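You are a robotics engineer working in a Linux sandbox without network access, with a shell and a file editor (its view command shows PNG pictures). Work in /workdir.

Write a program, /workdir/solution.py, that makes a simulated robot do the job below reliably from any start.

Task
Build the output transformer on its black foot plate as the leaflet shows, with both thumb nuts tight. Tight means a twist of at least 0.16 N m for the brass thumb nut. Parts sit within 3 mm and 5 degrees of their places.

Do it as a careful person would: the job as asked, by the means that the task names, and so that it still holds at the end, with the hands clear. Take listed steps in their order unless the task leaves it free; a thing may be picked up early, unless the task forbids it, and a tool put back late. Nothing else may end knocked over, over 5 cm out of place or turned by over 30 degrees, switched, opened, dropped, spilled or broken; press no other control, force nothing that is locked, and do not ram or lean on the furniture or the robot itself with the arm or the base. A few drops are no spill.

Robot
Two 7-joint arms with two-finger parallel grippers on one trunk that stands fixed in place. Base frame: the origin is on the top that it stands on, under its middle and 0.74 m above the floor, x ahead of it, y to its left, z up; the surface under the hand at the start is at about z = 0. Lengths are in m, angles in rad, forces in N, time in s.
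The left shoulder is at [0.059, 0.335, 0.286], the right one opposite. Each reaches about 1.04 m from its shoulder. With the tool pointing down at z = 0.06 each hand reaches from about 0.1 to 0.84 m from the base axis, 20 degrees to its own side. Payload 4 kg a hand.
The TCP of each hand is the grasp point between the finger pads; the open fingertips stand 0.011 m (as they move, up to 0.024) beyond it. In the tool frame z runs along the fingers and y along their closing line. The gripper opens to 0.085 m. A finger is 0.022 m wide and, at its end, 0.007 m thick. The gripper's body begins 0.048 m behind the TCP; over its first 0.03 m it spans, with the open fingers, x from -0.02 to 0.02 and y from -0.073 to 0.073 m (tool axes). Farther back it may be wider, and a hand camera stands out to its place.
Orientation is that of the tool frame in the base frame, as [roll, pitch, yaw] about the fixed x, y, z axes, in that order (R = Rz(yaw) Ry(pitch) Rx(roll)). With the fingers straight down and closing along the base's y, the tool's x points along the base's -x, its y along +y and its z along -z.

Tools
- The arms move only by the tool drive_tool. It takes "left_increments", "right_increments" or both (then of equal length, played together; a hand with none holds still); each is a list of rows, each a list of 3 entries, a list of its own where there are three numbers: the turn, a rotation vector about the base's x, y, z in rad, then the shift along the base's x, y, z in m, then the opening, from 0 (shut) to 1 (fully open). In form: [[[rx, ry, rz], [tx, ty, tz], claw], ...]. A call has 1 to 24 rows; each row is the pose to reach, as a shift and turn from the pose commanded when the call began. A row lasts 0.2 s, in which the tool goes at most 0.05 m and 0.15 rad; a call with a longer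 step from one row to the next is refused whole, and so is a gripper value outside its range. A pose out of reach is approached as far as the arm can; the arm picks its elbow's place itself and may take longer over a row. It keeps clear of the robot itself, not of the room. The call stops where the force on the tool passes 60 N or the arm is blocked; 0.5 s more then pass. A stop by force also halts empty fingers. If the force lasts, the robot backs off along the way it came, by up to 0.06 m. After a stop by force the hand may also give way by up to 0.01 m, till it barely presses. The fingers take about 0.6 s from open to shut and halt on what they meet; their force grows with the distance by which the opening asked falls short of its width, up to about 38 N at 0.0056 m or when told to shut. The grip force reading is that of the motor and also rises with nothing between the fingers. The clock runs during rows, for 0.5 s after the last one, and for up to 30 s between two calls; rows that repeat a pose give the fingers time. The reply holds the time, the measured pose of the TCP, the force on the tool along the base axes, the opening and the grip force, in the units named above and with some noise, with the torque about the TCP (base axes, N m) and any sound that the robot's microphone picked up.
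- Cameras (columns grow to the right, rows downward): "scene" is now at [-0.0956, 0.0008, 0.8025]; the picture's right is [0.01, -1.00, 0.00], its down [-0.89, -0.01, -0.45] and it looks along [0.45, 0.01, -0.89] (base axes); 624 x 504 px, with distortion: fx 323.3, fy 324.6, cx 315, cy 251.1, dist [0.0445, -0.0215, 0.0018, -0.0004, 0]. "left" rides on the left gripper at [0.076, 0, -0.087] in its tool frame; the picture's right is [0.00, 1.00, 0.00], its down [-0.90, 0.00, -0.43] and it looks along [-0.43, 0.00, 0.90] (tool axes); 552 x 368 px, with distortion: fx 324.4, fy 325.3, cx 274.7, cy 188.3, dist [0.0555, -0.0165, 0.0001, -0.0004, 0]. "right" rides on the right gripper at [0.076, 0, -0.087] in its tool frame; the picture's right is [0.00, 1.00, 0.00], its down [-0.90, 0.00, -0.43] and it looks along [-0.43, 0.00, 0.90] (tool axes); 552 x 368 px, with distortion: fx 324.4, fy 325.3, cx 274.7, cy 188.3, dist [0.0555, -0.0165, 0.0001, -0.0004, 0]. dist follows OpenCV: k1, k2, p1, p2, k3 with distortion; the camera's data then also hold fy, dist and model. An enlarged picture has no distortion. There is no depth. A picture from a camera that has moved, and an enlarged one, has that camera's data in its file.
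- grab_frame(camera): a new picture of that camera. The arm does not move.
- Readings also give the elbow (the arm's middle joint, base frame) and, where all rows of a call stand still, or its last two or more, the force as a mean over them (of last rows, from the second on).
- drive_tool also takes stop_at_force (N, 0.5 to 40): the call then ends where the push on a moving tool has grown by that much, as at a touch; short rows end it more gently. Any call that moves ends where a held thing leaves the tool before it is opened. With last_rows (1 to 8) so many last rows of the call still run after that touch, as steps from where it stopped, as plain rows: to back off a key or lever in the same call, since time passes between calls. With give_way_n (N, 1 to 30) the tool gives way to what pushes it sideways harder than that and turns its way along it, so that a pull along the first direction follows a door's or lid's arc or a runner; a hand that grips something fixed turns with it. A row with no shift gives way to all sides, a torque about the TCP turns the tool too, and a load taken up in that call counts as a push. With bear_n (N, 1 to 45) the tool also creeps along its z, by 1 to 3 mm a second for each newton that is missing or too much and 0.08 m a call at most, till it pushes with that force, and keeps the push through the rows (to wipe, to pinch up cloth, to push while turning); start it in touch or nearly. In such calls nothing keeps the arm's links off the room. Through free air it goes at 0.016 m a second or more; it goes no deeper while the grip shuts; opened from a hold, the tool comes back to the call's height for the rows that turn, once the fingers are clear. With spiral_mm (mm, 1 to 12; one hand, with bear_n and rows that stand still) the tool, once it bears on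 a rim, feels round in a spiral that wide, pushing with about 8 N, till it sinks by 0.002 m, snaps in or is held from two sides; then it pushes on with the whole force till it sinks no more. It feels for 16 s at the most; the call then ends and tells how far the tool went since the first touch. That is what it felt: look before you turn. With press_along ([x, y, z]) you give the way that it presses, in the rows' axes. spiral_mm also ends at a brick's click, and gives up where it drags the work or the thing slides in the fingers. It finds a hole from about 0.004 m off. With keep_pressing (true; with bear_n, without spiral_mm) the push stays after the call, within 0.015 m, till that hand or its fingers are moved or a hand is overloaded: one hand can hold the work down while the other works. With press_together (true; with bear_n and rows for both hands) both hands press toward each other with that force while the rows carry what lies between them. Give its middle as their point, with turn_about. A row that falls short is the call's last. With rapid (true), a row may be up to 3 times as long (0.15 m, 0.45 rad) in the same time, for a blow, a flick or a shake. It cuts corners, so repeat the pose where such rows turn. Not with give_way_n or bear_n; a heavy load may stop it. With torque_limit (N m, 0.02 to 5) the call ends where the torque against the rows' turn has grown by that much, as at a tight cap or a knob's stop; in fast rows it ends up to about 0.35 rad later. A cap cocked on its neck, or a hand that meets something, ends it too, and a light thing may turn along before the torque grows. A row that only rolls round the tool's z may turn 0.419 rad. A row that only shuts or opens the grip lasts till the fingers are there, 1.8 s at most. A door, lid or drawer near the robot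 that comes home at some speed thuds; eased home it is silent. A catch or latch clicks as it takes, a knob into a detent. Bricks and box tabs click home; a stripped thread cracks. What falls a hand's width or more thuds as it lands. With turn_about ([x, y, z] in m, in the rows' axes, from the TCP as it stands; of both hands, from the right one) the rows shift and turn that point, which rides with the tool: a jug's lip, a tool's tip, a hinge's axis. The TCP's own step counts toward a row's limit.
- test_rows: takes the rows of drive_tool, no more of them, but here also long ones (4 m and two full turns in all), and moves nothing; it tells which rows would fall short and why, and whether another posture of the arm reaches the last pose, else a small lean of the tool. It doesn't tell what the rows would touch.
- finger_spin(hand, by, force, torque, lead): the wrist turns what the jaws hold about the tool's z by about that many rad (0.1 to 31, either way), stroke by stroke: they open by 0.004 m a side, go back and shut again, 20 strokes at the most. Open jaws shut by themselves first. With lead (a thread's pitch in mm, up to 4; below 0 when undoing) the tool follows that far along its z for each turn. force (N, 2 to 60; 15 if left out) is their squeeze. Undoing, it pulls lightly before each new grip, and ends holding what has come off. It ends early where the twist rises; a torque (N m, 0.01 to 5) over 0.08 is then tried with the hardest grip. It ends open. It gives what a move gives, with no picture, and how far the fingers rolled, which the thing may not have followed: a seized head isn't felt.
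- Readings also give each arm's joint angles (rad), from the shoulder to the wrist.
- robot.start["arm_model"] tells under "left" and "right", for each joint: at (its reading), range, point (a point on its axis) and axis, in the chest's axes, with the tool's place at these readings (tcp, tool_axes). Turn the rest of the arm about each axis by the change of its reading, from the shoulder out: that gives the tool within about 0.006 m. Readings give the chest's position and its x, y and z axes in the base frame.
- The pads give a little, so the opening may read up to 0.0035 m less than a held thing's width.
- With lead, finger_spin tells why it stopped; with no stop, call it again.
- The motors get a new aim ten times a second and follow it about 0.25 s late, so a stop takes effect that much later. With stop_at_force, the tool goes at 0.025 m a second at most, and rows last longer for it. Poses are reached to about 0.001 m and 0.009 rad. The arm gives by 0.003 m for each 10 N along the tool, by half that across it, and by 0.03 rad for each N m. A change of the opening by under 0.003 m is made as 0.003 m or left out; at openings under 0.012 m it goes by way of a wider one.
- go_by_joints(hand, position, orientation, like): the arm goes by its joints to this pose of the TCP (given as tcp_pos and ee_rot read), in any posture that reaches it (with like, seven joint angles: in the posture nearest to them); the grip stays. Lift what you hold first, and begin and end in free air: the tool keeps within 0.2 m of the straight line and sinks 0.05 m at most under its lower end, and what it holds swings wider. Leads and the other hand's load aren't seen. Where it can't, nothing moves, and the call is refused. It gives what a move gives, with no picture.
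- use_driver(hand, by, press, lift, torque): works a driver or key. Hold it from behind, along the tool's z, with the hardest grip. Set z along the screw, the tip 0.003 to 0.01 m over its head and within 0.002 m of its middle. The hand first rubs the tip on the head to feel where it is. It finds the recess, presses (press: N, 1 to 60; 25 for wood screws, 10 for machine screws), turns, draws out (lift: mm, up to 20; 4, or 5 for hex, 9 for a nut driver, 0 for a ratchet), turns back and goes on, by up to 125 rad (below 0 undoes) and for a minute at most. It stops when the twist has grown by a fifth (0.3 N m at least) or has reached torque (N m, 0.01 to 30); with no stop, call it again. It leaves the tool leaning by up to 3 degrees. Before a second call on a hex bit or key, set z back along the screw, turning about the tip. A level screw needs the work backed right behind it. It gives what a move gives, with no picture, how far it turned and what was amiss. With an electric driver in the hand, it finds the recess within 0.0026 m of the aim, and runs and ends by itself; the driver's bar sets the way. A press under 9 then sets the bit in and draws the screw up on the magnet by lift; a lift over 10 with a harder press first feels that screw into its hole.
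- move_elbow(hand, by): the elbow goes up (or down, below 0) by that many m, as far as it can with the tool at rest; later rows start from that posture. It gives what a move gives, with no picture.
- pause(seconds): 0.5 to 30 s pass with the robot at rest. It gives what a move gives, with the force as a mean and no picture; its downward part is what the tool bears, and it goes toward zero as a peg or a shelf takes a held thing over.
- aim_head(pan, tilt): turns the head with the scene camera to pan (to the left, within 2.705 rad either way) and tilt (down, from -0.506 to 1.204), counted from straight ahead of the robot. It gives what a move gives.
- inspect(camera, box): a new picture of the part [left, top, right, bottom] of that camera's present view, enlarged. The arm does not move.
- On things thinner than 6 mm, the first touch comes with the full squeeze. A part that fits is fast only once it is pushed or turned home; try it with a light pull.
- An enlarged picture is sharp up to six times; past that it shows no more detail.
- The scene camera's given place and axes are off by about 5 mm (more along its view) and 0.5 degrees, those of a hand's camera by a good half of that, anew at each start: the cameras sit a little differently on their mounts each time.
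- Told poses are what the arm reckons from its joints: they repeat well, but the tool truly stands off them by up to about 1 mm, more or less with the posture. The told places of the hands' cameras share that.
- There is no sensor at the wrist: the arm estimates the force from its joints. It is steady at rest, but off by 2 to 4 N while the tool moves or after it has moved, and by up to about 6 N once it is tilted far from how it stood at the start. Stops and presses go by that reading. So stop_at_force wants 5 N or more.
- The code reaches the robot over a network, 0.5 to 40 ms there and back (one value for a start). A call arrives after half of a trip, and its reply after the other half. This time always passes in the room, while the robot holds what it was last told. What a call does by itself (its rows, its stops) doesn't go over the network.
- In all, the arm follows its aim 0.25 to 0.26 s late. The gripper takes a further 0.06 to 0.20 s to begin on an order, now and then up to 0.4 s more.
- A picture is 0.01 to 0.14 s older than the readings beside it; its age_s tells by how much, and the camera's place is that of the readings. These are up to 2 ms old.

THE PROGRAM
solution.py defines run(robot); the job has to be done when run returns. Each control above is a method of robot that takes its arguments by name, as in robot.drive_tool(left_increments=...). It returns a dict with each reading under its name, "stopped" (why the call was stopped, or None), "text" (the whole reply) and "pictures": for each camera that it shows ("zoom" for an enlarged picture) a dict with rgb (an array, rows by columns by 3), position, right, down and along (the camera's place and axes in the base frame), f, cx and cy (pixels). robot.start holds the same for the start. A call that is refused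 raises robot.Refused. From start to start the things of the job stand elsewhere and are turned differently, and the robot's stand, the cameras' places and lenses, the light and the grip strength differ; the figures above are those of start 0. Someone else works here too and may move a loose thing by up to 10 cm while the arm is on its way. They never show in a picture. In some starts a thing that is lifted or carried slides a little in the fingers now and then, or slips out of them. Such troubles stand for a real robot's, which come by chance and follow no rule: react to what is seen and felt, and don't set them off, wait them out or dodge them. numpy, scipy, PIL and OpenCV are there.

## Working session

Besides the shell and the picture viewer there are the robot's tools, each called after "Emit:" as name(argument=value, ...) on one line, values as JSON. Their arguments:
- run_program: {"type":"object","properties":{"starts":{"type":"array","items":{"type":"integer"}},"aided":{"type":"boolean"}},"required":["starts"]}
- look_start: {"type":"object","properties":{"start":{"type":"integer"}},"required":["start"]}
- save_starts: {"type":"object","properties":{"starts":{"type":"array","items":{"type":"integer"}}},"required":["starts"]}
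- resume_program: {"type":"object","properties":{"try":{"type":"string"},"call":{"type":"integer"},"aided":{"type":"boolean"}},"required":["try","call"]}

Start 0 reads:
t: 0.0
left_tcp_pos: [0.4219, 0.1831, 0.2991]
left_ee_rot: [-3.141, 0.001, -3.141]
left_ft_force: [0.0, 0.0, 0.0]
left_moment: [0.0, 0.0, 0.0]
left_grip_width: 0.0853
left_gripper_force: 0.1
left_joint angles: [-0.127, 0.274, -0.663, 1.627, 0.175, 1.299, 2.578]
left_elbow: [0.168, 0.3508, 0.692]
right_tcp_pos: [0.4716, -0.2699, 0.3035]
right_ee_rot: [3.141, 0.002, -3.14]
right_ft_force: [0.0, 0.0, 0.0]
right_moment: [0.0, 0.0, 0.0]
right_grip_width: 0.0853
right_gripper_force: 0.1
right_joint angles: [-0.663, 0.632, -1.407, 1.531, 0.623, 1.506, 2.393]
right_elbow: [0.2451, -0.4881, 0.6292]
chest position: [0.0, 0.0, 0.2859]
chest axes: [[1.0, 0.0004, 0.0], [-0.0004, 1.0, 0.0], [0.0, 0.0, 1.0]]
head pan, tilt: [0.012, 1.105]
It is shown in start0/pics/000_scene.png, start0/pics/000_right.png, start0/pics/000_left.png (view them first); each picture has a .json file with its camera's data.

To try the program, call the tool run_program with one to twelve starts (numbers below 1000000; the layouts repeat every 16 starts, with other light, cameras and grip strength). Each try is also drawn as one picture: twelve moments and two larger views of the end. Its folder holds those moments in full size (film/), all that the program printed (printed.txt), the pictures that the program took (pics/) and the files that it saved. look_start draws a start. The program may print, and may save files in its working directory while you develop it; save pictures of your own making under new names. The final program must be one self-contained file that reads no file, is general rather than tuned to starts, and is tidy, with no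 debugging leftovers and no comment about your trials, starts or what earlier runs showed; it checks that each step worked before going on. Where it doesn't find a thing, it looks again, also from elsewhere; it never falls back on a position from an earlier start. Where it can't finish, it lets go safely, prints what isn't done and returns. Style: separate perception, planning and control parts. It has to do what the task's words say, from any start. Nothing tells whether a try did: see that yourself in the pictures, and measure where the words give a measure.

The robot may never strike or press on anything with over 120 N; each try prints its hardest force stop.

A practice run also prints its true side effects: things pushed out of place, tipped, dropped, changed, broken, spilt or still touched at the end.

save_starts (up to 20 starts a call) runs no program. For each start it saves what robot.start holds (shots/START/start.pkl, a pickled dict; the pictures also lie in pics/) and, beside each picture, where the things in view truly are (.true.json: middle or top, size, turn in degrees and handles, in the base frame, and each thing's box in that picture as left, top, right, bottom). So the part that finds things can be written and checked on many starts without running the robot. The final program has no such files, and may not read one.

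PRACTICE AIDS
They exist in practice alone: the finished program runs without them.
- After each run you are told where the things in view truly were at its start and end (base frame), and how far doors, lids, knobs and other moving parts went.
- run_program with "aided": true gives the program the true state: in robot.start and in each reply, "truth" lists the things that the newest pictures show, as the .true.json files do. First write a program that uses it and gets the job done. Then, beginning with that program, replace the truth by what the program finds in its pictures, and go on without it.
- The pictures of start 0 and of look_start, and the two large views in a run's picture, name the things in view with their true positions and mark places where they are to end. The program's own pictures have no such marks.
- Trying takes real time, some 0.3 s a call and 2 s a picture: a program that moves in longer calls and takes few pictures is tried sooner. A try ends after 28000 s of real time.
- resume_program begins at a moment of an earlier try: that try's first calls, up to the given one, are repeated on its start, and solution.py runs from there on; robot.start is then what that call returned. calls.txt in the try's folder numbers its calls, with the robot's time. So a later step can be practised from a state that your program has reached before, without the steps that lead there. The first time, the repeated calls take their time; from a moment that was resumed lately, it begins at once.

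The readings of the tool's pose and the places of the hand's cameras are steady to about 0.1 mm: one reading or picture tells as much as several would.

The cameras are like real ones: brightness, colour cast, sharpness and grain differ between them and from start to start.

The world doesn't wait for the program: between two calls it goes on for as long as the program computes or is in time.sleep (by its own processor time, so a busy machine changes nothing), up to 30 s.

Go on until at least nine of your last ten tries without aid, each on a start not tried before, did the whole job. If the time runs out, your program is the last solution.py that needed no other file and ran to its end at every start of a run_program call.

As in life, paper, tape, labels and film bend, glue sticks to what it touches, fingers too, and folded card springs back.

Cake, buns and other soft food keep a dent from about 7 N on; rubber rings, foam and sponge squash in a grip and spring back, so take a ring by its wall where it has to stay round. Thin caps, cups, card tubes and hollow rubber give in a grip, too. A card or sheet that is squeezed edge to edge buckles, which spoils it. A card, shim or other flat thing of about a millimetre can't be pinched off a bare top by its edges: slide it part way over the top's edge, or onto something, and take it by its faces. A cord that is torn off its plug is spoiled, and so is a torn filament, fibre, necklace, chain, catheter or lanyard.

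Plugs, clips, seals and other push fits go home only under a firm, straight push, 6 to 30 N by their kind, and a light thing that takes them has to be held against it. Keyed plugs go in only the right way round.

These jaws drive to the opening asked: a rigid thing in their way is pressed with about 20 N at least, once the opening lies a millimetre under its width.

```bash
cd /workdir; ls -laR . | head -60; cat start0/pics/*.json; nproc; free -g
```

```text
.:
total 16
drwxr-xr-x  4 agent agent 4096 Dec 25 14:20 .
drwxr-xr-x 22 root  root  4096 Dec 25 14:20 ..
drwxr-xr-x  2 agent agent 4096 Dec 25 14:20 pics
drwxr-xr-x  3 agent agent 4096 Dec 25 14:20 start0

./pics:
total 8
drwxr-xr-x 2 agent agent 4096 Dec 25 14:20 .
drwxr-xr-x 4 agent agent 4096 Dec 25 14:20 ..

./start0:
total 12
drwxr-xr-x 3 agent agent 4096 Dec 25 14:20 .
drwxr-xr-x 4 agent agent 4096 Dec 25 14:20 ..
drwxr-xr-x 2 agent agent 4096 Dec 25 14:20 pics

./start0/pics:
total 980
drwxr-xr-x 2 agent agent   4096 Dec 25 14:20 .
drwxr-xr-x 3 agent agent   4096 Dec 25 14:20 ..
-rw-r--r-- 1 agent agent    273 Jan  1  1970 000_left.json
-rw-r--r-- 1 agent agent 278373 Jan  1  1970 000_left.png
-rw-r--r-- 1 agent agent    269 Jan  1  1970 000_right.json
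-rw-r--r-- 1 agent agent 234262 Jan  1  1970 000_right.png
-rw-r--r-- 1 agent agent    278 Jan  1  1970 000_scene.json
-rw-r--r-- 1 agent agent 466274 Jan  1  1970 000_scene.png
{"position": [0.3457, 0.1825, 0.3855], "right": [-0.0003, 1.0, -0.001], "down": [0.9019, 0.0006, 0.432], "along": [0.432, -0.0007, -0.9019], "f": 324.4, "cx": 274.7, "cy": 188.3, "fy": 325.3, "dist": [0.0555, -0.0165, 0.0001, -0.0004, 0], "model": "radial", "age_s": 0.082}{"position": [0.3954, -0.2696, 0.3903], "right": [-0.001, 1.0, -0.0], "down": [0.902, 0.001, 0.4317], "along": [0.4317, 0.0004, -0.902], "f": 324.4, "cx": 274.7, "cy": 188.3, "fy": 325.3, "dist": [0.0555, -0.0165, 0.0001, -0.0004, 0], "model": "radial", "age_s": 0.069}{"position": [-0.0956, 0.0008, 0.8025], "right": [0.0129, -0.9999, 0.0], "down": [-0.8933, -0.0115, -0.4492], "along": [0.4492, 0.0058, -0.8934], "f": 323.3, "cx": 315.0, "cy": 251.1, "fy": 324.6, "dist": [0.0445, -0.0215, 0.0018, -0.0004, 0], "model": "radial", "age_s": 0.081}2
               total        used        free      shared  buff/cache   available
Mem:               3           0           3           0           0           3
Swap:              0           0           0
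```

View /workdir/start0/pics/000_scene.png

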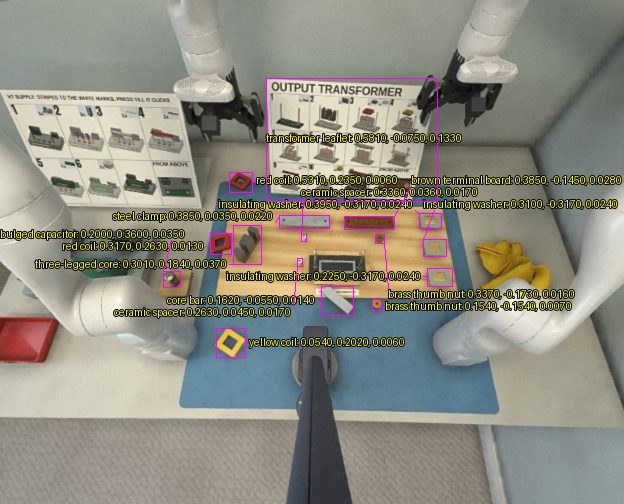

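View /workdir/start0/pics/000_right.png

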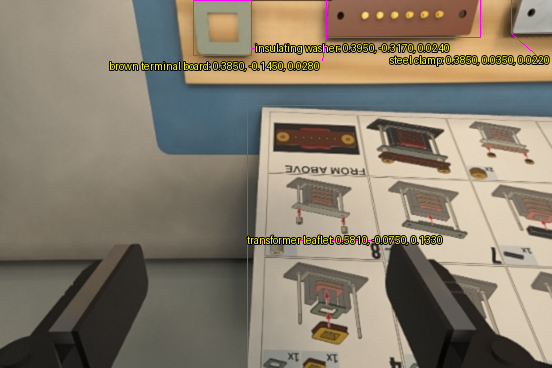

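View /workdir/start0/pics/000_left.png

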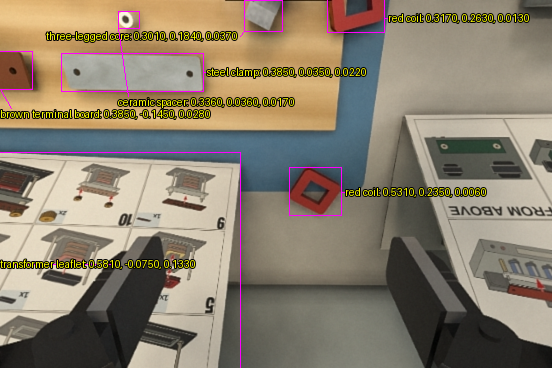

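Emit:
save_starts(starts=[0,1,2,3,4,5,6,7,8,9,10,11,12,13,14,15])

```text
shots/0: start.pkl, pics/000_scene.true.json, pics/000_right.true.json, pics/000_left.true.json
shots/1: start.pkl, pics/000_scene.true.json, pics/000_right.true.json, pics/000_left.true.json
shots/2: start.pkl, pics/000_scene.true.json, pics/000_right.true.json, pics/000_left.true.json
shots/3: start.pkl, pics/000_scene.true.json, pics/000_right.true.json, pics/000_left.true.json
shots/4: start.pkl, pics/000_scene.true.json, pics/000_right.true.json, pics/000_left.true.json
shots/5: start.pkl, pics/000_scene.true.json, pics/000_right.true.json, pics/000_left.true.json
shots/6: start.pkl, pics/000_scene.true.json, pics/000_right.true.json, pics/000_left.true.json
shots/7: start.pkl, pics/000_scene.true.json, pics/000_right.true.json, pics/000_left.true.json
shots/8: start.pkl, pics/000_scene.true.json, pics/000_right.true.json, pics/000_left.true.json
shots/9: start.pkl, pics/000_scene.true.json, pics/000_right.true.json, pics/000_left.true.json
shots/10: start.pkl, pics/000_scene.true.json, pics/000_right.true.json, pics/000_left.true.json
shots/11: start.pkl, pics/000_scene.true.json, pics/000_right.true.json, pics/000_left.true.json
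shots/12: start.pkl, pics/000_scene.true.json, pics/000_right.true.json, pics/000_left.true.json
shots/13: start.pkl, pics/000_scene.true.json, pics/000_right.true.json, pics/000_left.true.json
shots/14: start.pkl, pics/000_scene.true.json, pics/000_right.true.json, pics/000_left.true.json
shots/15: start.pkl, pics/000_scene.true.json, pics/000_right.true.json, pics/000_left.true.json
```

Emit:
look_start(start=1)

```text
t: 0.0
left_tcp_pos: [0.4501, 0.093, 0.2644]
left_ee_rot: [3.142, 0.0, 3.141]
left_ft_force: [0.0, 0.0, 0.0]
left_moment: [0.0, 0.0, 0.0]
left_grip_width: 0.0853
left_gripper_force: 0.0
left_joint angles: [0.223, 0.433, -0.48, 1.499, 0.206, 1.26, 2.412]
left_elbow: [0.231, 0.297, 0.6689]
right_tcp_pos: [0.3703, -0.2721, 0.3284]
right_ee_rot: [-3.142, 0.0, -3.142]
right_ft_force: [0.0, 0.0, 0.0]
right_moment: [0.0, 0.0, 0.0]
right_grip_width: 0.0853
right_gripper_force: 0.1
right_joint angles: [2.07, -0.56, 1.267, 1.796, 0.532, 1.536, 2.267]
right_elbow: [0.1728, -0.5168, 0.645]
chest position: [-0.0002, -0.0003, 0.2858]
chest axes: [[1.0, 0.0, 0.0], [0.0, 1.0, 0.0], [0.0, 0.0, 1.0]]
head pan, tilt: [0.079, 1.112]
pictures: runs/002_start1/pics/000_scene.png, runs/002_start1/pics/000_right.png, runs/002_start1/pics/000_left.png
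```

```bash
cd /workdir; cat shots/0/pics/000_scene.true.json; echo; python3 -c "
import pickle
d=pickle.load(open('shots/0/start.pkl','rb'))
for k,v in d.items():
    if k=='pictures':
        for c,p in v.items(): print(c,{kk:(vv if kk!='rgb' else vv.shape) for kk,vv in p.items()})
    else: print(k,repr(v))
"; python3 -V; python3 -c "import cv2,scipy,numpy;print(cv2.__version__,scipy.__version__,numpy.__version__)"; pip list 2>/dev/null
```

```text
{"time_s": 0.0, "things": [{"name": "three-legged core", "centre": [0.301, 0.184, 0.037], "size": [0.084, 0.024, 0.056], "yaw": 155.0, "tilt": 0, "foot_top_z": [0.009, 0.065], "box": [233, 225, 261, 264]}, {"name": "insulating washer", "centre": [0.225, -0.317, 0.024], "size": [0.054, 0.048, 0.002], "yaw": -90.0, "tilt": 0, "foot_top_z": [0.023, 0.025], "box": [427, 268, 452, 286]}, {"name": "red coil", "centre": [0.531, 0.235, 0.006], "size": [0.054, 0.048, 0.011], "yaw": -120.0, "tilt": 0, "foot_top_z": [0.0, 0.011], "box": [229, 172, 252, 192]}, {"name": "insulating washer", "centre": [0.31, -0.317, 0.024], "size": [0.054, 0.048, 0.002], "yaw": -90.0, "tilt": 0, "foot_top_z": [0.023, 0.025], "box": [423, 239, 446, 256]}, {"name": "yellow coil", "centre": [0.054, 0.202, 0.006], "size": [0.054, 0.048, 0.011], "yaw": 60.0, "tilt": 0, "foot_top_z": [0.0, 0.011], "box": [216, 328, 245, 357]}, {"name": "insulating washer", "centre": [0.395, -0.317, 0.024], "size": [0.054, 0.048, 0.002], "yaw": -90.0, "tilt": 0, "foot_top_z": [0.023, 0.025], "box": [419, 213, 441, 228]}, {"name": "red coil", "centre": [0.317, 0.263, 0.013], "size": [0.054, 0.048, 0.011], "yaw": 103.0, "tilt": 14, "foot_top_z": [0.0, 0.026], "box": [210, 233, 231, 254]}, {"name": "core bar", "centre": [0.162, -0.055, 0.014], "size": [0.084, 0.024, 0.014], "yaw":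 52.0, "tilt": 12, "foot_top_z": [0.0, 0.029], "box": [321, 286, 353, 315]}, {"name": "steel clamp", "centre": [0.385, 0.035, 0.022], "size": [0.14, 0.034, 0.01], "yaw": -90.0, "tilt": 0, "foot_top_z": [0.017, 0.027], "box": [279, 215, 329, 228]}, {"name": "ceramic spacer", "centre": [0.336, 0.036, 0.017], "size": [0.014, 0.014, 0.016], "yaw": -176.0, "tilt": 0, "foot_top_z": [0.009, 0.025], "box": [301, 234, 306, 241]}, {"name": "ceramic spacer", "centre": [0.263, 0.045, 0.017], "size": [0.014, 0.014, 0.016], "yaw": 64.0, "tilt": 0, "foot_top_z": [0.009, 0.025], "box": [297, 258, 302, 266]}, {"name": "brown terminal board", "centre": [0.385, -0.145, 0.028], "size": [0.14, 0.036, 0.01], "yaw": -90.0, "tilt": 0, "foot_top_z": [0.023, 0.033], "box": [344, 216, 394, 229]}, {"name": "brass thumb nut", "centre": [0.154, -0.154, 0.007], "size": [0.024, 0.024, 0.014], "yaw": 141.0, "tilt": 0, "foot_top_z": [0.0, 0.014], "box": [372, 299, 381, 310]}, {"name": "brass thumb nut", "centre": [0.337, -0.173, 0.016], "size": [0.024, 0.024, 0.014], "yaw": -123.0, "tilt": 0, "foot_top_z": [0.009, 0.023], "box": [375, 234, 384, 243]}, {"name": "transformer leaflet", "centre": [0.581, -0.075, 0.133], "size": [0.42, 0.193, 0.265], "yaw": -92.0, "tilt": 0, "foot_top_z": [0.0, 0.265], "box": [266, 78, 437, 201]}, {"name": "bulged capacitor", "centre": [0.2, 0.36, 0.035], "size": [0.027, 0.027, 0.054], "yaw": -90.0, "tilt": 0, "foot_top_z": [0.008, 0.062], "box": [163, 271, 180, 287]}]}
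stopped None
text 't: 0.0\nleft_tcp_pos: [0.4219, 0.1831, 0.2991]\nleft_ee_rot: [-3.141, 0.001, -3.141]\nleft_ft_force: [0.0, 0.0, 0.0]\nleft_moment: [0.0, 0.0, 0.0]\nleft_grip_width: 0.0853\nleft_gripper_force: 0.1\nleft_joint angles: [-0.127, 0.274, -0.663, 1.627, 0.175, 1.299, 2.578]\nleft_elbow: [0.168, 0.3508, 0.692]\nright_tcp_pos: [0.4716, -0.2699, 0.3035]\nright_ee_rot: [3.141, 0.002, -3.14]\nright_ft_force: [0.0, 0.0, 0.0]\nright_moment: [0.0, 0.0, 0.0]\nright_grip_width: 0.0853\nright_gripper_force: 0.1\nright_joint angles: [-0.663, 0.632, -1.407, 1.531, 0.623, 1.506, 2.393]\nright_elbow: [0.2451, -0.4881, 0.6292]\nchest position: [0.0, 0.0, 0.2859]\nchest axes: [[1.0, 0.0004, 0.0], [-0.0004, 1.0, 0.0], [0.0, 0.0, 1.0]]\nhead pan, tilt: [0.012, 1.105]'
t 0.0
left_tcp_pos [0.4219, 0.1831, 0.2991]
left_ee_rot [-3.141, 0.001, -3.141]
left_ft_force [0.0, 0.0, 0.0]
left_moment [0.0, 0.0, 0.0]
left_grip_width 0.0853
left_gripper_force 0.1
left_joint angles [-0.127, 0.274, -0.663, 1.627, 0.175, 1.299, 2.578]
left_elbow [0.168, 0.3508, 0.692]
right_tcp_pos [0.4716, -0.2699, 0.3035]
right_ee_rot [3.141, 0.002, -3.14]
right_ft_force [0.0, 0.0, 0.0]
right_moment [0.0, 0.0, 0.0]
right_grip_width 0.0853
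right_gripper_force 0.1
right_joint angles [-0.663, 0.632, -1.407, 1.531, 0.623, 1.506, 2.393]
right_elbow [0.2451, -0.4881, 0.6292]
chest position [0.0, 0.0, 0.2859]
chest axes [[1.0, 0.0004, 0.0], [-0.0004, 1.0, 0.0], [0.0, 0.0, 1.0]]
head pan, tilt [0.012, 1.105]
scene {'position': array([-9.560e-02,  8.000e-04,  8.025e-01]), 'right': array([ 0.0129, -0.9999,  0.    ]), 'down': array([-0.8933, -0.0115, -0.4492]), 'along': array([ 0.4492,  0.0058, -0.8934]), 'f': 323.3, 'cx': 315.0, 'cy': 251.1, 'fy': 324.6, 'dist': array([ 0.0445, -0.0215,  0.0018, -0.0004,  0.    ]), 'model': 'radial', 'age_s': 0.081, 'rgb': (504, 624, 3)}
right {'position': array([ 0.3954, -0.2696,  0.3903]), 'right': array([-0.001,  1.   , -0.   ]), 'down': array([0.902 , 0.001 , 0.4317]), 'along': array([ 4.317e-01,  4.000e-04, -9.020e-01]), 'f': 324.4, 'cx': 274.7, 'cy': 188.3, 'fy': 325.3, 'dist': array([ 0.0555, -0.0165,  0.0001, -0.0004,  0.    ]), 'model': 'radial', 'age_s': 0.069, 'rgb': (368, 552, 3)}
left {'position': array([0.3457, 0.1825, 0.3855]), 'right': array([-3.e-04,  1.e+00, -1.e-03]), 'down': array([9.019e-01, 6.000e-04, 4.320e-01]), 'along': array([ 4.320e-01, -7.000e-04, -9.019e-01]), 'f': 324.4, 'cx': 274.7, 'cy': 188.3, 'fy': 325.3, 'dist': array([ 0.0555, -0.0165,  0.0001, -0.0004,  0.    ]), 'model': 'radial', 'age_s': 0.082, 'rgb': (368, 552, 3)}
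arm_model {'left': {'at': [-0.12793, 0.27471, -0.66288, 1.62717, 0.17471, 1.298, 2.57803], 'range': [[-3.05433, 3.05433], [-2.19911, 2.19911], [-3.05433, 3.05433], [0.03491, 2.53073], [-3.05433, 3.05433], [-2.04204, 2.04204], [-3.05433, 3.05433]], 'point': [[0.06, 0.33, -0.1283], [0.0593, 0.3353, 0.0], [0.1151, 0.3489, 0.2025], [0.1686, 0.3508, 0.4061], [0.3353, 0.238, 0.3514], [0.4214, 0.1833, 0.323], [0.4217, 0.1831, 0.1555]], 'axis': [[0.0, 0.0, -1.0], [-0.1276, 0.9918, 0.0], [0.269, 0.0346, 0.9625], [0.4869, 0.8573, -0.1669], [0.8145, -0.5147, -0.2677], [0.5344, 0.8453, 0.0005], [0.0018, -0.0006, -1.0]], 'slides': [False, False, False, False, False, False, False], 'tcp': [0.4219, 0.183, 0.0135], 'tool_axes': [[-1.0, 0.0002, -0.0018], [0.0002, 1.0, -0.0006], [0.0018, -0.0006, -1.0]]}, 'right': {'at': [-0.66392, 0.63094, -1.40639, 1.53013, 0.62326, 1.5057, 2.39232], 'range': [[-3.05433, 3.05433], [-2.19911, 2.19911], [-3.05433, 3.05433], [0.03491, 2.53073], [-3.05433, 3.05433], [-2.04204, 2.04204], [-3.05433, 3.05433]], 'point': [[0.06, -0.33, -0.1283], [0.0567, -0.3342, 0.0], [0.1505, -0.4157, 0.1699], [0.2449, -0.4882, 0.3435], [0.3938, -0.3425, 0.334], [0.471, -0.2703, 0.3272], [0.4711, -0.2701, 0.1598]], 'axis': [[0.0, 0.0, 1.0], [0.6162, 0.7876, 0.0], [-0.4646, 0.3635, -0.8075], [-0.5266, 0.6197, 0.582], [-0.7303, -0.6802, 0.0636], [-0.6816, 0.7317, -0.0006], [-0.0016, -0.0006, 1.0]], 'slides': [False, False, False, False, False, False, False], 'tcp': [0.4714, -0.27, 0.0177], 'tool_axes': [[-1.0, -0.0007, -0.0016], [-0.0007, 1.0, 0.0006], [0.0016, 0.0006, -1.0]]}}
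Python 3.13.15
4.12.0 1.16.1 2.3.5
```

View /workdir/runs/002_start1/pics/000_scene.png

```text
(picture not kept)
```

```bash
cd /workdir; cat > lst.py <<'E'
import json,glob,sys
for s in map(int,sys.argv[1:]):
    seen={}
    for f in sorted(glob.glob(f'shots/{s}/pics/*.true.json')):
        for t in json.load(open(f))['things']:
            seen[(t['name'],tuple(t['centre']))]=t
    print('--',s)
    for k,t in sorted(seen.items()):
        print('  %-22s'%t['name'],t['centre'],t['size'],'yaw',t['yaw'],'tilt',t['tilt'],t['foot_top_z'],{a:b for a,b in t.items() if a not in('name','centre','size','yaw','tilt','foot_top_z','box')} or '')
E
python3 lst.py $(seq 0 15)
cat > solution.py <<'E'
import numpy as np
from PIL import Image
def run(robot):
    r=robot.start
    def mv(l,rr,n=8):
        return robot.drive_tool(left_increments=[[[0,0,0],list(np.array(l)*(i+1)/n),1] for i in range(n)],right_increments=[[[0,0,0],list(np.array(rr)*(i+1)/n),1] for i in range(n)])
    r=mv([0,0.15,0.05],[0,-0.1,0.05])
    print(r['text']); print(r.keys(), r['pictures'].keys())
    r=robot.inspect(camera='scene',box=[260,70,445,205])
    print(r['text']); print({k:(v if k!='rgb' else v.shape) for k,v in r['pictures']['zoom'].items()})
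    for b in ([265,90,355,150],[350,90,440,150],[265,140,355,200],[350,140,440,200],[200,190,470,330],[290,235,390,310],[400,200,470,300],[265,200,405,250],[200,215,280,275]):
        robot.inspect(camera='scene',box=b)
E
```

```text
-- 0
  brass thumb nut        [0.154, -0.154, 0.007] [0.024, 0.024, 0.014] yaw 141.0 tilt 0 [0.0, 0.014] 
  brass thumb nut        [0.337, -0.173, 0.016] [0.024, 0.024, 0.014] yaw -123.0 tilt 0 [0.009, 0.023] 
  brown terminal board   [0.385, -0.145, 0.028] [0.14, 0.036, 0.01] yaw -90.0 tilt 0 [0.023, 0.033] 
  bulged capacitor       [0.2, 0.36, 0.035] [0.027, 0.027, 0.054] yaw -90.0 tilt 0 [0.008, 0.062] 
  ceramic spacer         [0.263, 0.045, 0.017] [0.014, 0.014, 0.016] yaw 64.0 tilt 0 [0.009, 0.025] 
  ceramic spacer         [0.336, 0.036, 0.017] [0.014, 0.014, 0.016] yaw -176.0 tilt 0 [0.009, 0.025] 
  core bar               [0.162, -0.055, 0.014] [0.084, 0.024, 0.014] yaw 52.0 tilt 12 [0.0, 0.029] 
  insulating washer      [0.225, -0.317, 0.024] [0.054, 0.048, 0.002] yaw -90.0 tilt 0 [0.023, 0.025] 
  insulating washer      [0.31, -0.317, 0.024] [0.054, 0.048, 0.002] yaw -90.0 tilt 0 [0.023, 0.025] 
  insulating washer      [0.395, -0.317, 0.024] [0.054, 0.048, 0.002] yaw -90.0 tilt 0 [0.023, 0.025] 
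  red coil               [0.317, 0.263, 0.013] [0.054, 0.048, 0.011] yaw 103.0 tilt 14 [0.0, 0.026] 
  red coil               [0.531, 0.235, 0.006] [0.054, 0.048, 0.011] yaw -120.0 tilt 0 [0.0, 0.011] 
  steel clamp            [0.385, 0.035, 0.022] [0.14, 0.034, 0.01] yaw -90.0 tilt 0 [0.017, 0.027] 
  three-legged core      [0.301, 0.184, 0.037] [0.084, 0.024, 0.056] yaw 155.0 tilt 0 [0.009, 0.065] 
  transformer leaflet    [0.581, -0.075, 0.133] [0.42, 0.193, 0.265] yaw -92.0 tilt 0 [0.0, 0.265] 
  yellow coil            [0.054, 0.202, 0.006] [0.054, 0.048, 0.011] yaw 60.0 tilt 0 [0.0, 0.011] 
-- 1
  brass thumb nut        [0.212, 0.069, 0.011] [0.024, 0.024, 0.014] yaw -160.0 tilt 47 [-0.005, 0.026] 
  brass thumb nut        [0.291, -0.126, 0.016] [0.024, 0.024, 0.014] yaw 12.0 tilt 0 [0.009, 0.023] 
  brown terminal board   [0.435, -0.095, 0.028] [0.14, 0.036, 0.01] yaw -90.0 tilt 0 [0.023, 0.033] 
  ceramic spacer         [0.245, -0.16, 0.017] [0.014, 0.014, 0.016] yaw 47.0 tilt 0 [0.009, 0.025] 
  ceramic spacer         [0.312, -0.36, 0.008] [0.014, 0.014, 0.016] yaw -15.0 tilt 0 [0.0, 0.016] 
  core bar               [0.105, 0.197, 0.007] [0.084, 0.024, 0.014] yaw 49.0 tilt 0 [0.0, 0.014] 
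  insulating washer      [0.275, -0.267, 0.024] [0.054, 0.048, 0.002] yaw -90.0 tilt 0 [0.023, 0.025] 
  insulating washer      [0.36, -0.267, 0.024] [0.054, 0.048, 0.002] yaw -90.0 tilt 0 [0.023, 0.025] 
  insulating washer      [0.445, -0.267, 0.024] [0.054, 0.048, 0.002] yaw -90.0 tilt 0 [0.023, 0.025] 
  red coil               [0.344, 0.349, 0.006] [0.054, 0.048, 0.011] yaw -16.0 tilt 0 [0.0, 0.011] 
  red coil               [0.472, 0.212, 0.015] [0.054, 0.048, 0.011] yaw -168.0 tilt 0 [0.009, 0.02] 
  steel clamp            [0.435, 0.085, 0.022] [0.14, 0.034, 0.01] yaw -90.0 tilt 0 [0.017, 0.027] 
  three-legged core      [0.249, 0.181, 0.037] [0.084, 0.024, 0.056] yaw 142.0 tilt 0 [0.009, 0.065] 
  transformer kit board  [0.36, -0.005, 0.012] [0.62, 0.28, 0.023] yaw -90.0 tilt 0 [0.0, 0.023] 
  transformer leaflet    [0.624, 0.03, 0.133] [0.42, 0.193, 0.265] yaw -90.0 tilt 0 [0.0, 0.265] 
  yellow coil            [0.352, 0.151, 0.015] [0.054, 0.048, 0.011] yaw 9.0 tilt 0 [0.009, 0.02] 
-- 2
  black foot plate       [0.3, -0.005, 0.063] [0.15, 0.07, 0.109] yaw -90.0 tilt 0 [0.009, 0.118] 
  brass thumb nut        [0.327, -0.164, 0.016] [0.024, 0.024, 0.014] yaw -105.0 tilt 0 [0.009, 0.023] 
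  brass thumb nut        [0.488, 0.103, 0.016] [0.024, 0.024, 0.014] yaw -44.0 tilt 0 [0.009, 0.023] 
  brown terminal board   [0.435, -0.095, 0.028] [0.14, 0.036, 0.01] yaw -90.0 tilt 0 [0.023, 0.033] 
  ceramic spacer         [0.237, 0.039, 0.017] [0.014, 0.014, 0.016] yaw 67.0 tilt 0 [0.009, 0.025] 
  ceramic spacer         [0.245, -0.119, 0.017] [0.014, 0.014, 0.016] yaw -36.0 tilt 0 [0.009, 0.025] 
  core bar               [0.21, 0.118, 0.014] [0.084, 0.024, 0.014] yaw -1.0 tilt 10 [0.0, 0.029] 
  insulating washer      [0.275, -0.267, 0.024] [0.054, 0.048, 0.002] yaw -90.0 tilt 0 [0.023, 0.025] 
  insulating washer      [0.36, -0.267, 0.024] [0.054, 0.048, 0.002] yaw -90.0 tilt 0 [0.023, 0.025] 
  insulating washer      [0.445, -0.267, 0.024] [0.054, 0.048, 0.002] yaw -90.0 tilt 0 [0.023, 0.025] 
  red coil               [0.324, 0.17, 0.015] [0.054, 0.048, 0.011] yaw -12.0 tilt 0 [0.009, 0.02] 
  red coil               [0.41, 0.205, 0.015] [0.054, 0.048, 0.011] yaw 94.0 tilt 0 [0.009, 0.02] 
  steel clamp            [0.435, 0.085, 0.022] [0.14, 0.034, 0.01] yaw -90.0 tilt 0 [0.017, 0.027] 
  three-legged core      [0.353, 0.342, 0.033] [0.084, 0.024, 0.056] yaw -46.0 tilt 7 [0.0, 0.065] 
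  transformer kit board  [0.36, -0.005, 0.012] [0.62, 0.28, 0.023] yaw -90.0 tilt 0 [0.0, 0.023] 
  yellow coil            [0.441, 0.336, 0.01] [0.054, 0.048, 0.011] yaw 69.0 tilt 8 [0.0, 0.02] 
-- 3
  black foot plate       [0.3, 0.195, 0.063] [0.15, 0.07, 0.109] yaw -90.0 tilt 0 [0.009, 0.118] 
  brass thumb nut        [0.215, -0.143, 0.007] [0.024, 0.024, 0.014] yaw 79.0 tilt 0 [0.0, 0.014] 
  brass thumb nut        [0.327, -0.148, 0.007] [0.024, 0.024, 0.014] yaw 108.0 tilt 0 [0.0, 0.014] 
  brown terminal board   [0.435, 0.105, 0.028] [0.14, 0.036, 0.01] yaw -90.0 tilt 0 [0.023, 0.033] 
  ceramic spacer         [0.167, -0.029, 0.008] [0.014, 0.014, 0.016] yaw -175.0 tilt 0 [0.0, 0.016] 
  ceramic spacer         [0.17, 0.266, 0.008] [0.014, 0.014, 0.016] yaw -155.0 tilt 0 [0.0, 0.016] 
  core bar               [0.317, 0.375, 0.016] [0.084, 0.024, 0.014] yaw 103.0 tilt 0 [0.009, 0.023] 
  insulating washer      [0.275, -0.067, 0.024] [0.054, 0.048, 0.002] yaw -90.0 tilt 0 [0.023, 0.025] 
  insulating washer      [0.36, -0.067, 0.024] [0.054, 0.048, 0.002] yaw -90.0 tilt 0 [0.023, 0.025] 
  insulating washer      [0.445, -0.067, 0.024] [0.054, 0.048, 0.002] yaw -90.0 tilt 0 [0.023, 0.025] 
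  red coil               [0.202, 0.448, 0.011] [0.054, 0.048, 0.011] yaw 81.0 tilt 12 [0.0, 0.022] 
  red coil               [0.275, 0.461, 0.015] [0.054, 0.048, 0.011] yaw -90.0 tilt 0 [0.009, 0.02] 
  steel clamp            [0.435, 0.285, 0.022] [0.14, 0.034, 0.01] yaw -90.0 tilt 0 [0.017, 0.027] 
  three-legged core      [0.371, 0.543, 0.033] [0.084, 0.024, 0.056] yaw 121.0 tilt 7 [0.0, 0.066] 
  transformer kit board  [0.36, 0.195, 0.012] [0.62, 0.28, 0.023] yaw -90.0 tilt 0 [0.0, 0.023] 
  yellow coil            [0.419, 0.412, 0.015] [0.054, 0.048, 0.011] yaw -90.0 tilt 0 [0.009, 0.02] 
-- 4
  black foot plate       [0.3, 0.195, 0.063] [0.15, 0.07, 0.109] yaw -90.0 tilt 0 [0.009, 0.118] 
  brass thumb nut        [0.376, -0.009, 0.016] [0.024, 0.024, 0.014] yaw -5.0 tilt 0 [0.009, 0.023] 
  brass thumb nut        [0.425, -0.006, 0.016] [0.024, 0.024, 0.014] yaw -78.0 tilt 0 [0.009, 0.023] 
  brown terminal board   [0.435, 0.105, 0.028] [0.14, 0.036, 0.01] yaw -90.0 tilt 0 [0.023, 0.033] 
  ceramic spacer         [0.15, -0.046, 0.008] [0.014, 0.014, 0.016] yaw 140.0 tilt 0 [0.0, 0.016] 
  ceramic spacer         [0.481, -0.158, 0.008] [0.014, 0.014, 0.016] yaw 138.0 tilt 0 [0.0, 0.016] 
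  core bar               [0.47, 0.523, 0.007] [0.084, 0.024, 0.014] yaw 5.0 tilt 0 [0.0, 0.014] 
  insulating washer      [0.275, -0.067, 0.024] [0.054, 0.048, 0.002] yaw -90.0 tilt 0 [0.023, 0.025] 
  insulating washer      [0.36, -0.067, 0.024] [0.054, 0.048, 0.002] yaw -90.0 tilt 0 [0.023, 0.025] 
  insulating washer      [0.445, -0.067, 0.024] [0.054, 0.048, 0.002] yaw -90.0 tilt 0 [0.023, 0.025] 
  red coil               [0.266, 0.343, 0.015] [0.054, 0.048, 0.011] yaw -28.0 tilt 0 [0.009, 0.02] 
  steel clamp            [0.435, 0.285, 0.022] [0.14, 0.034, 0.01] yaw -90.0 tilt 0 [0.017, 0.027] 
  three-legged core      [0.226, 0.21, 0.037] [0.084, 0.024, 0.056] yaw 109.0 tilt 0 [0.009, 0.065] 
  transformer kit board  [0.36, 0.195, 0.012] [0.62, 0.28, 0.023] yaw -90.0 tilt 0 [0.0, 0.023] 
  transformer leaflet    [0.621, 0.223, 0.133] [0.42, 0.193, 0.265] yaw -91.0 tilt 0 [0.0, 0.265] 
  yellow coil            [0.333, 0.5, 0.015] [0.054, 0.048, 0.011] yaw -73.0 tilt 0 [0.009, 0.02] 
-- 5
  brass thumb nut        [0.144, -0.164, 0.007] [0.024, 0.024, 0.014] yaw 156.0 tilt 0 [0.0, 0.014] 
  brass thumb nut        [0.357, -0.164, 0.016] [0.024, 0.024, 0.014] yaw 127.0 tilt 0 [0.009, 0.023] 
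  brown terminal board   [0.435, -0.095, 0.028] [0.14, 0.036, 0.01] yaw -90.0 tilt 0 [0.023, 0.033] 
  ceramic spacer         [0.241, 0.144, 0.017] [0.014, 0.014, 0.016] yaw -155.0 tilt 0 [0.009, 0.025] 
  ceramic spacer         [0.36, 0.072, 0.017] [0.014, 0.014, 0.016] yaw 75.0 tilt 0 [0.009, 0.025] 
  core bar               [0.465, 0.317, 0.014] [0.084, 0.024, 0.014] yaw 59.0 tilt 10 [0.0, 0.028] 
  insulating washer      [0.275, -0.267, 0.024] [0.054, 0.048, 0.002] yaw -90.0 tilt 0 [0.023, 0.025] 
  insulating washer      [0.36, -0.267, 0.024] [0.054, 0.048, 0.002] yaw -90.0 tilt 0 [0.023, 0.025] 
  insulating washer      [0.445, -0.267, 0.024] [0.054, 0.048, 0.002] yaw -90.0 tilt 0 [0.023, 0.025] 
  red coil               [0.206, 0.259, 0.012] [0.054, 0.048, 0.011] yaw 16.0 tilt 11 [0.0, 0.024] 
  red coil               [0.442, 0.215, 0.015] [0.054, 0.048, 0.011] yaw 97.0 tilt 0 [0.009, 0.02] 
  steel clamp            [0.435, 0.085, 0.022] [0.14, 0.034, 0.01] yaw -90.0 tilt 0 [0.017, 0.027] 
  three-legged core      [0.142, 0.07, 0.028] [0.084, 0.024, 0.056] yaw 27.0 tilt 0 [0.0, 0.056] 
  transformer kit board  [0.36, -0.005, 0.012] [0.62, 0.28, 0.023] yaw -90.0 tilt 0 [0.0, 0.023] 
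  transformer leaflet    [0.64, -0.048, 0.133] [0.42, 0.193, 0.265] yaw -88.0 tilt 0 [0.0, 0.265] 
  yellow coil            [0.354, 0.138, 0.015] [0.054, 0.048, 0.011] yaw 45.0 tilt 0 [0.009, 0.02] 
-- 6
  black foot plate       [0.3, 0.095, 0.063] [0.15, 0.07, 0.109] yaw -90.0 tilt 0 [0.009, 0.118] 
  brass thumb nut        [0.169, 0.169, 0.007] [0.024, 0.024, 0.014] yaw 175.0 tilt 0 [0.0, 0.014] 
  brass thumb nut        [0.493, -0.074, 0.016] [0.024, 0.024, 0.014] yaw 128.0 tilt 0 [0.009, 0.023] 
  brown terminal board   [0.435, 0.005, 0.028] [0.14, 0.036, 0.01] yaw -90.0 tilt 0 [0.023, 0.033] 
  ceramic spacer         [0.299, -0.253, 0.008] [0.014, 0.014, 0.016] yaw -168.0 tilt 0 [0.0, 0.016] 
  ceramic spacer         [0.56, -0.176, 0.008] [0.014, 0.014, 0.016] yaw -82.0 tilt 0 [0.0, 0.016] 
  core bar               [0.496, 0.255, 0.016] [0.084, 0.024, 0.014] yaw 75.0 tilt 0 [0.009, 0.023] 
  insulating washer      [0.275, -0.167, 0.024] [0.054, 0.048, 0.002] yaw -90.0 tilt 0 [0.023, 0.025] 
  insulating washer      [0.36, -0.167, 0.024] [0.054, 0.048, 0.002] yaw -90.0 tilt 0 [0.023, 0.025] 
  insulating washer      [0.445, -0.167, 0.024] [0.054, 0.048, 0.002] yaw -90.0 tilt 0 [0.023, 0.025] 
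  red coil               [0.251, 0.368, 0.015] [0.054, 0.048, 0.011] yaw 111.0 tilt 0 [0.009, 0.02] 
  red coil               [0.475, 0.359, 0.015] [0.054, 0.048, 0.011] yaw -111.0 tilt 0 [0.009, 0.02] 
  steel clamp            [0.435, 0.185, 0.022] [0.14, 0.034, 0.01] yaw -90.0 tilt 0 [0.017, 0.027] 
  three-legged core      [0.186, -0.008, 0.033] [0.084, 0.024, 0.056] yaw -132.0 tilt 8 [0.0, 0.065] 
  transformer kit board  [0.36, 0.095, 0.012] [0.62, 0.28, 0.023] yaw -90.0 tilt 0 [0.0, 0.023] 
  yellow coil            [0.402, 0.422, 0.011] [0.054, 0.048, 0.011] yaw -101.0 tilt 11 [0.0, 0.023] 
-- 7
  brass thumb nut        [0.176, 0.156, 0.016] [0.024, 0.024, 0.014] yaw 18.0 tilt 0 [0.009, 0.023] 
  brass thumb nut        [0.436, -0.025, 0.016] [0.024, 0.024, 0.014] yaw 22.0 tilt 0 [0.009, 0.023] 
  brown terminal board   [0.385, 0.055, 0.028] [0.14, 0.036, 0.01] yaw -90.0 tilt 0 [0.023, 0.033] 
  ceramic spacer         [0.215, 0.242, 0.017] [0.014, 0.014, 0.016] yaw 164.0 tilt 0 [0.009, 0.025] 
  ceramic spacer         [0.423, -0.2, 0.008] [0.014, 0.014, 0.016] yaw -122.0 tilt 0 [0.0, 0.016] 
  core bar               [0.441, 0.407, 0.016] [0.084, 0.024, 0.014] yaw 136.0 tilt 0 [0.009, 0.023] 
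  insulating washer      [0.225, -0.117, 0.024] [0.054, 0.048, 0.002] yaw -90.0 tilt 0 [0.023, 0.025] 
  insulating washer      [0.31, -0.117, 0.024] [0.054, 0.048, 0.002] yaw -90.0 tilt 0 [0.023, 0.025] 
  insulating washer      [0.395, -0.117, 0.024] [0.054, 0.048, 0.002] yaw -90.0 tilt 0 [0.023, 0.025] 
  red coil               [0.155, 0.235, 0.011] [0.054, 0.048, 0.011] yaw 91.0 tilt 14 [0.0, 0.022] 
  red coil               [0.321, 0.499, 0.006] [0.054, 0.048, 0.011] yaw -50.0 tilt 0 [0.0, 0.011] 
  steel clamp            [0.385, 0.235, 0.022] [0.14, 0.034, 0.01] yaw -90.0 tilt 0 [0.017, 0.027] 
  three-legged core      [0.132, 0.068, 0.012] [0.084, 0.024, 0.056] yaw 92.0 tilt 90 [0.0, 0.024] 
  transformer kit board  [0.31, 0.145, 0.012] [0.62, 0.28, 0.023] yaw -90.0 tilt 0 [0.0, 0.023] 
  transformer leaflet    [0.596, 0.158, 0.133] [0.42, 0.193, 0.265] yaw -89.0 tilt 0 [0.0, 0.265] 
  yellow coil            [0.26, 0.395, 0.015] [0.054, 0.048, 0.011] yaw 26.0 tilt 0 [0.009, 0.02] 
-- 8
  brass thumb nut        [0.219, 0.083, 0.016] [0.024, 0.024, 0.014] yaw -122.0 tilt 0 [0.009, 0.023] 
  brass thumb nut        [0.342, 0.269, 0.016] [0.024, 0.024, 0.014] yaw 79.0 tilt 0 [0.009, 0.023] 
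  brown terminal board   [0.385, 0.105, 0.028] [0.14, 0.036, 0.01] yaw -90.0 tilt 0 [0.023, 0.033] 
  ceramic spacer         [0.38, -0.126, 0.007] [0.014, 0.014, 0.016] yaw -180.0 tilt 90 [-0.003, 0.016] 
  ceramic spacer         [0.457, 0.163, 0.008] [0.014, 0.014, 0.016] yaw -84.0 tilt 0 [0.0, 0.016] 
  core bar               [0.463, 0.329, 0.011] [0.084, 0.024, 0.014] yaw -90.0 tilt 23 [0.0, 0.022] 
  insulating washer      [0.225, -0.067, 0.024] [0.054, 0.048, 0.002] yaw -90.0 tilt 0 [0.023, 0.025] 
  insulating washer      [0.31, -0.067, 0.024] [0.054, 0.048, 0.002] yaw -90.0 tilt 0 [0.023, 0.025] 
  insulating washer      [0.395, -0.067, 0.024] [0.054, 0.048, 0.002] yaw -90.0 tilt 0 [0.023, 0.025] 
  power supply leaflet   [0.528, 0.795, 0.133] [0.42, 0.193, 0.265] yaw -90.0 tilt 0 [0.0, 0.265] 
  red coil               [0.343, 0.547, 0.006] [0.054, 0.048, 0.011] yaw 64.0 tilt 0 [0.0, 0.011] 
  small plywood block    [0.2, 0.61, 0.009] [0.07, 0.07, 0.018] yaw -90.0 tilt 0 [0.0, 0.018] 
  steel clamp            [0.385, 0.285, 0.022] [0.14, 0.034, 0.01] yaw -90.0 tilt 0 [0.017, 0.027] 
  steel thumb nut        [0.195, 0.733, 0.119] [0.024, 0.024, 0.014] yaw -90.0 tilt 0 [0.112, 0.126] 
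  three-legged core      [0.219, 0.433, 0.037] [0.084, 0.024, 0.056] yaw -149.0 tilt 0 [0.009, 0.065] 
  yellow coil            [0.459, 0.477, 0.012] [0.054, 0.048, 0.011] yaw -92.0 tilt 16 [0.0, 0.024] 
-- 9
  brass thumb nut        [0.073, 0.088, 0.007] [0.024, 0.024, 0.014] yaw 17.0 tilt 0 [0.0, 0.014] 
  brass thumb nut        [0.176, 0.036, 0.007] [0.024, 0.024, 0.014] yaw -41.0 tilt 0 [0.0, 0.014] 
  brown terminal board   [0.435, 0.055, 0.028] [0.14, 0.036, 0.01] yaw -90.0 tilt 0 [0.023, 0.033] 
  ceramic spacer         [0.154, 0.253, 0.008] [0.014, 0.014, 0.016] yaw -116.0 tilt 0 [0.0, 0.016] 
  ceramic spacer         [0.47, -0.051, 0.017] [0.014, 0.014, 0.016] yaw -85.0 tilt 0 [0.009, 0.025] 
  core bar               [0.227, 0.42, 0.016] [0.084, 0.024, 0.014] yaw -154.0 tilt 0 [0.009, 0.023] 
  insulating washer      [0.275, -0.117, 0.024] [0.054, 0.048, 0.002] yaw -90.0 tilt 0 [0.023, 0.025] 
  insulating washer      [0.36, -0.117, 0.024] [0.054, 0.048, 0.002] yaw -90.0 tilt 0 [0.023, 0.025] 
  insulating washer      [0.445, -0.117, 0.024] [0.054, 0.048, 0.002] yaw -90.0 tilt 0 [0.023, 0.025] 
  power supply leaflet   [0.578, 0.745, 0.133] [0.42, 0.193, 0.265] yaw -90.0 tilt 0 [0.0, 0.265] 
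  red coil               [0.341, 0.499, 0.006] [0.054, 0.048, 0.011] yaw 142.0 tilt 0 [0.0, 0.011] 
  red coil               [0.472, 0.434, 0.015] [0.054, 0.048, 0.011] yaw 95.0 tilt 0 [0.009, 0.02] 
  steel clamp            [0.435, 0.235, 0.022] [0.14, 0.034, 0.01] yaw -90.0 tilt 0 [0.017, 0.027] 
  three-legged core      [0.295, 0.323, 0.037] [0.084, 0.024, 0.056] yaw 73.0 tilt 0 [0.009, 0.065] 
  transformer kit board  [0.36, 0.145, 0.012] [0.62, 0.28, 0.023] yaw -90.0 tilt 0 [0.0, 0.023] 
  yellow coil            [0.376, 0.269, 0.015] [0.054, 0.048, 0.011] yaw 177.0 tilt 0 [0.009, 0.02] 
-- 10
  brass thumb nut        [0.1, -0.032, 0.007] [0.024, 0.024, 0.014] yaw 122.0 tilt 0 [0.0, 0.014] 
  brass thumb nut        [0.32, 0.042, 0.016] [0.024, 0.024, 0.014] yaw -70.0 tilt 0 [0.009, 0.023] 
  brown terminal board   [0.385, 0.105, 0.028] [0.14, 0.036, 0.01] yaw -90.0 tilt 0 [0.023, 0.033] 
  ceramic spacer         [0.178, 0.076, 0.017] [0.014, 0.014, 0.016] yaw -117.0 tilt 0 [0.009, 0.025] 
  ceramic spacer         [0.445, -0.058, 0.017] [0.014, 0.014, 0.016] yaw 0.0 tilt 0 [0.009, 0.025] 
  core bar               [0.367, 0.554, 0.007] [0.084, 0.024, 0.014] yaw -151.0 tilt 0 [0.0, 0.014] 
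  insulating washer      [0.225, -0.067, 0.024] [0.054, 0.048, 0.002] yaw -90.0 tilt 0 [0.023, 0.025] 
  insulating washer      [0.31, -0.067, 0.024] [0.054, 0.048, 0.002] yaw -90.0 tilt 0 [0.023, 0.025] 
  insulating washer      [0.395, -0.067, 0.024] [0.054, 0.048, 0.002] yaw -90.0 tilt 0 [0.023, 0.025] 
  power supply leaflet   [0.529, 0.795, 0.133] [0.42, 0.193, 0.265] yaw -90.0 tilt 0 [0.0, 0.265] 
  red coil               [-0.005, 0.42, 0.006] [0.054, 0.048, 0.011] yaw 19.0 tilt 0 [0.0, 0.011] 
  red coil               [0.395, 0.461, 0.015] [0.054, 0.048, 0.011] yaw -90.0 tilt 0 [0.009, 0.02] 
  steel clamp            [0.385, 0.285, 0.022] [0.14, 0.034, 0.01] yaw -90.0 tilt 0 [0.017, 0.027] 
  steel thumb nut        [0.195, 0.733, 0.119] [0.024, 0.024, 0.014] yaw -90.0 tilt 0 [0.112, 0.126] 
  three-legged core      [0.253, 0.334, 0.037] [0.084, 0.024, 0.056] yaw -36.0 tilt 0 [0.009, 0.065] 
  yellow coil            [0.16, 0.29, 0.013] [0.054, 0.048, 0.011] yaw -32.0 tilt 12 [0.0, 0.025] 
-- 11
  black foot plate       [0.3, -0.005, 0.063] [0.15, 0.07, 0.109] yaw -90.0 tilt 0 [0.009, 0.118] 
  brass thumb nut        [0.354, -0.113, 0.016] [0.024, 0.024, 0.014] yaw 146.0 tilt 0 [0.009, 0.023] 
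  brass thumb nut        [0.509, -0.218, 0.009] [0.024, 0.024, 0.014] yaw 70.0 tilt 21 [-0.003, 0.021] 
  brown terminal board   [0.435, -0.095, 0.028] [0.14, 0.036, 0.01] yaw -90.0 tilt 0 [0.023, 0.033] 
  core bar               [0.425, 0.324, 0.007] [0.084, 0.024, 0.014] yaw 1.0 tilt 0 [0.0, 0.014] 
  insulating washer      [0.275, -0.267, 0.024] [0.054, 0.048, 0.002] yaw -90.0 tilt 0 [0.023, 0.025] 
  insulating washer      [0.36, -0.267, 0.024] [0.054, 0.048, 0.002] yaw -90.0 tilt 0 [0.023, 0.025] 
  insulating washer      [0.445, -0.267, 0.024] [0.054, 0.048, 0.002] yaw -90.0 tilt 0 [0.023, 0.025] 
  red coil               [0.14, 0.07, 0.006] [0.054, 0.048, 0.011] yaw 115.0 tilt 0 [0.0, 0.011] 
  red coil               [0.468, 0.239, 0.015] [0.054, 0.048, 0.011] yaw -95.0 tilt 0 [0.009, 0.02] 
  steel clamp            [0.435, 0.085, 0.022] [0.14, 0.034, 0.01] yaw -90.0 tilt 0 [0.017, 0.027] 
  three-legged core      [0.561, 0.3, 0.028] [0.084, 0.024, 0.056] yaw -111.0 tilt 0 [0.0, 0.056] 
  transformer kit board  [0.36, -0.005, 0.012] [0.62, 0.28, 0.023] yaw -90.0 tilt 0 [0.0, 0.023] 
  transformer leaflet    [0.635, -0.005, 0.133] [0.42, 0.193, 0.265] yaw -90.0 tilt 0 [0.0, 0.265] 
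  yellow coil            [0.245, 0.155, 0.015] [0.054, 0.048, 0.011] yaw -6.0 tilt 0 [0.009, 0.02] Traceback (most recent call last):
  File "/workdir/lst.py", line 9, in <module>
    print('  %-22s'%t['name'],t['centre'],t['size'],'yaw',t['yaw'],'tilt',t['tilt'],t['foot_top_z'],{a:b for a,b in t.items() if a not in('name','centre','size','yaw','tilt','foot_top_z','box')} or '')
                                          ~^^^^^^^^
KeyError: 'size'
```

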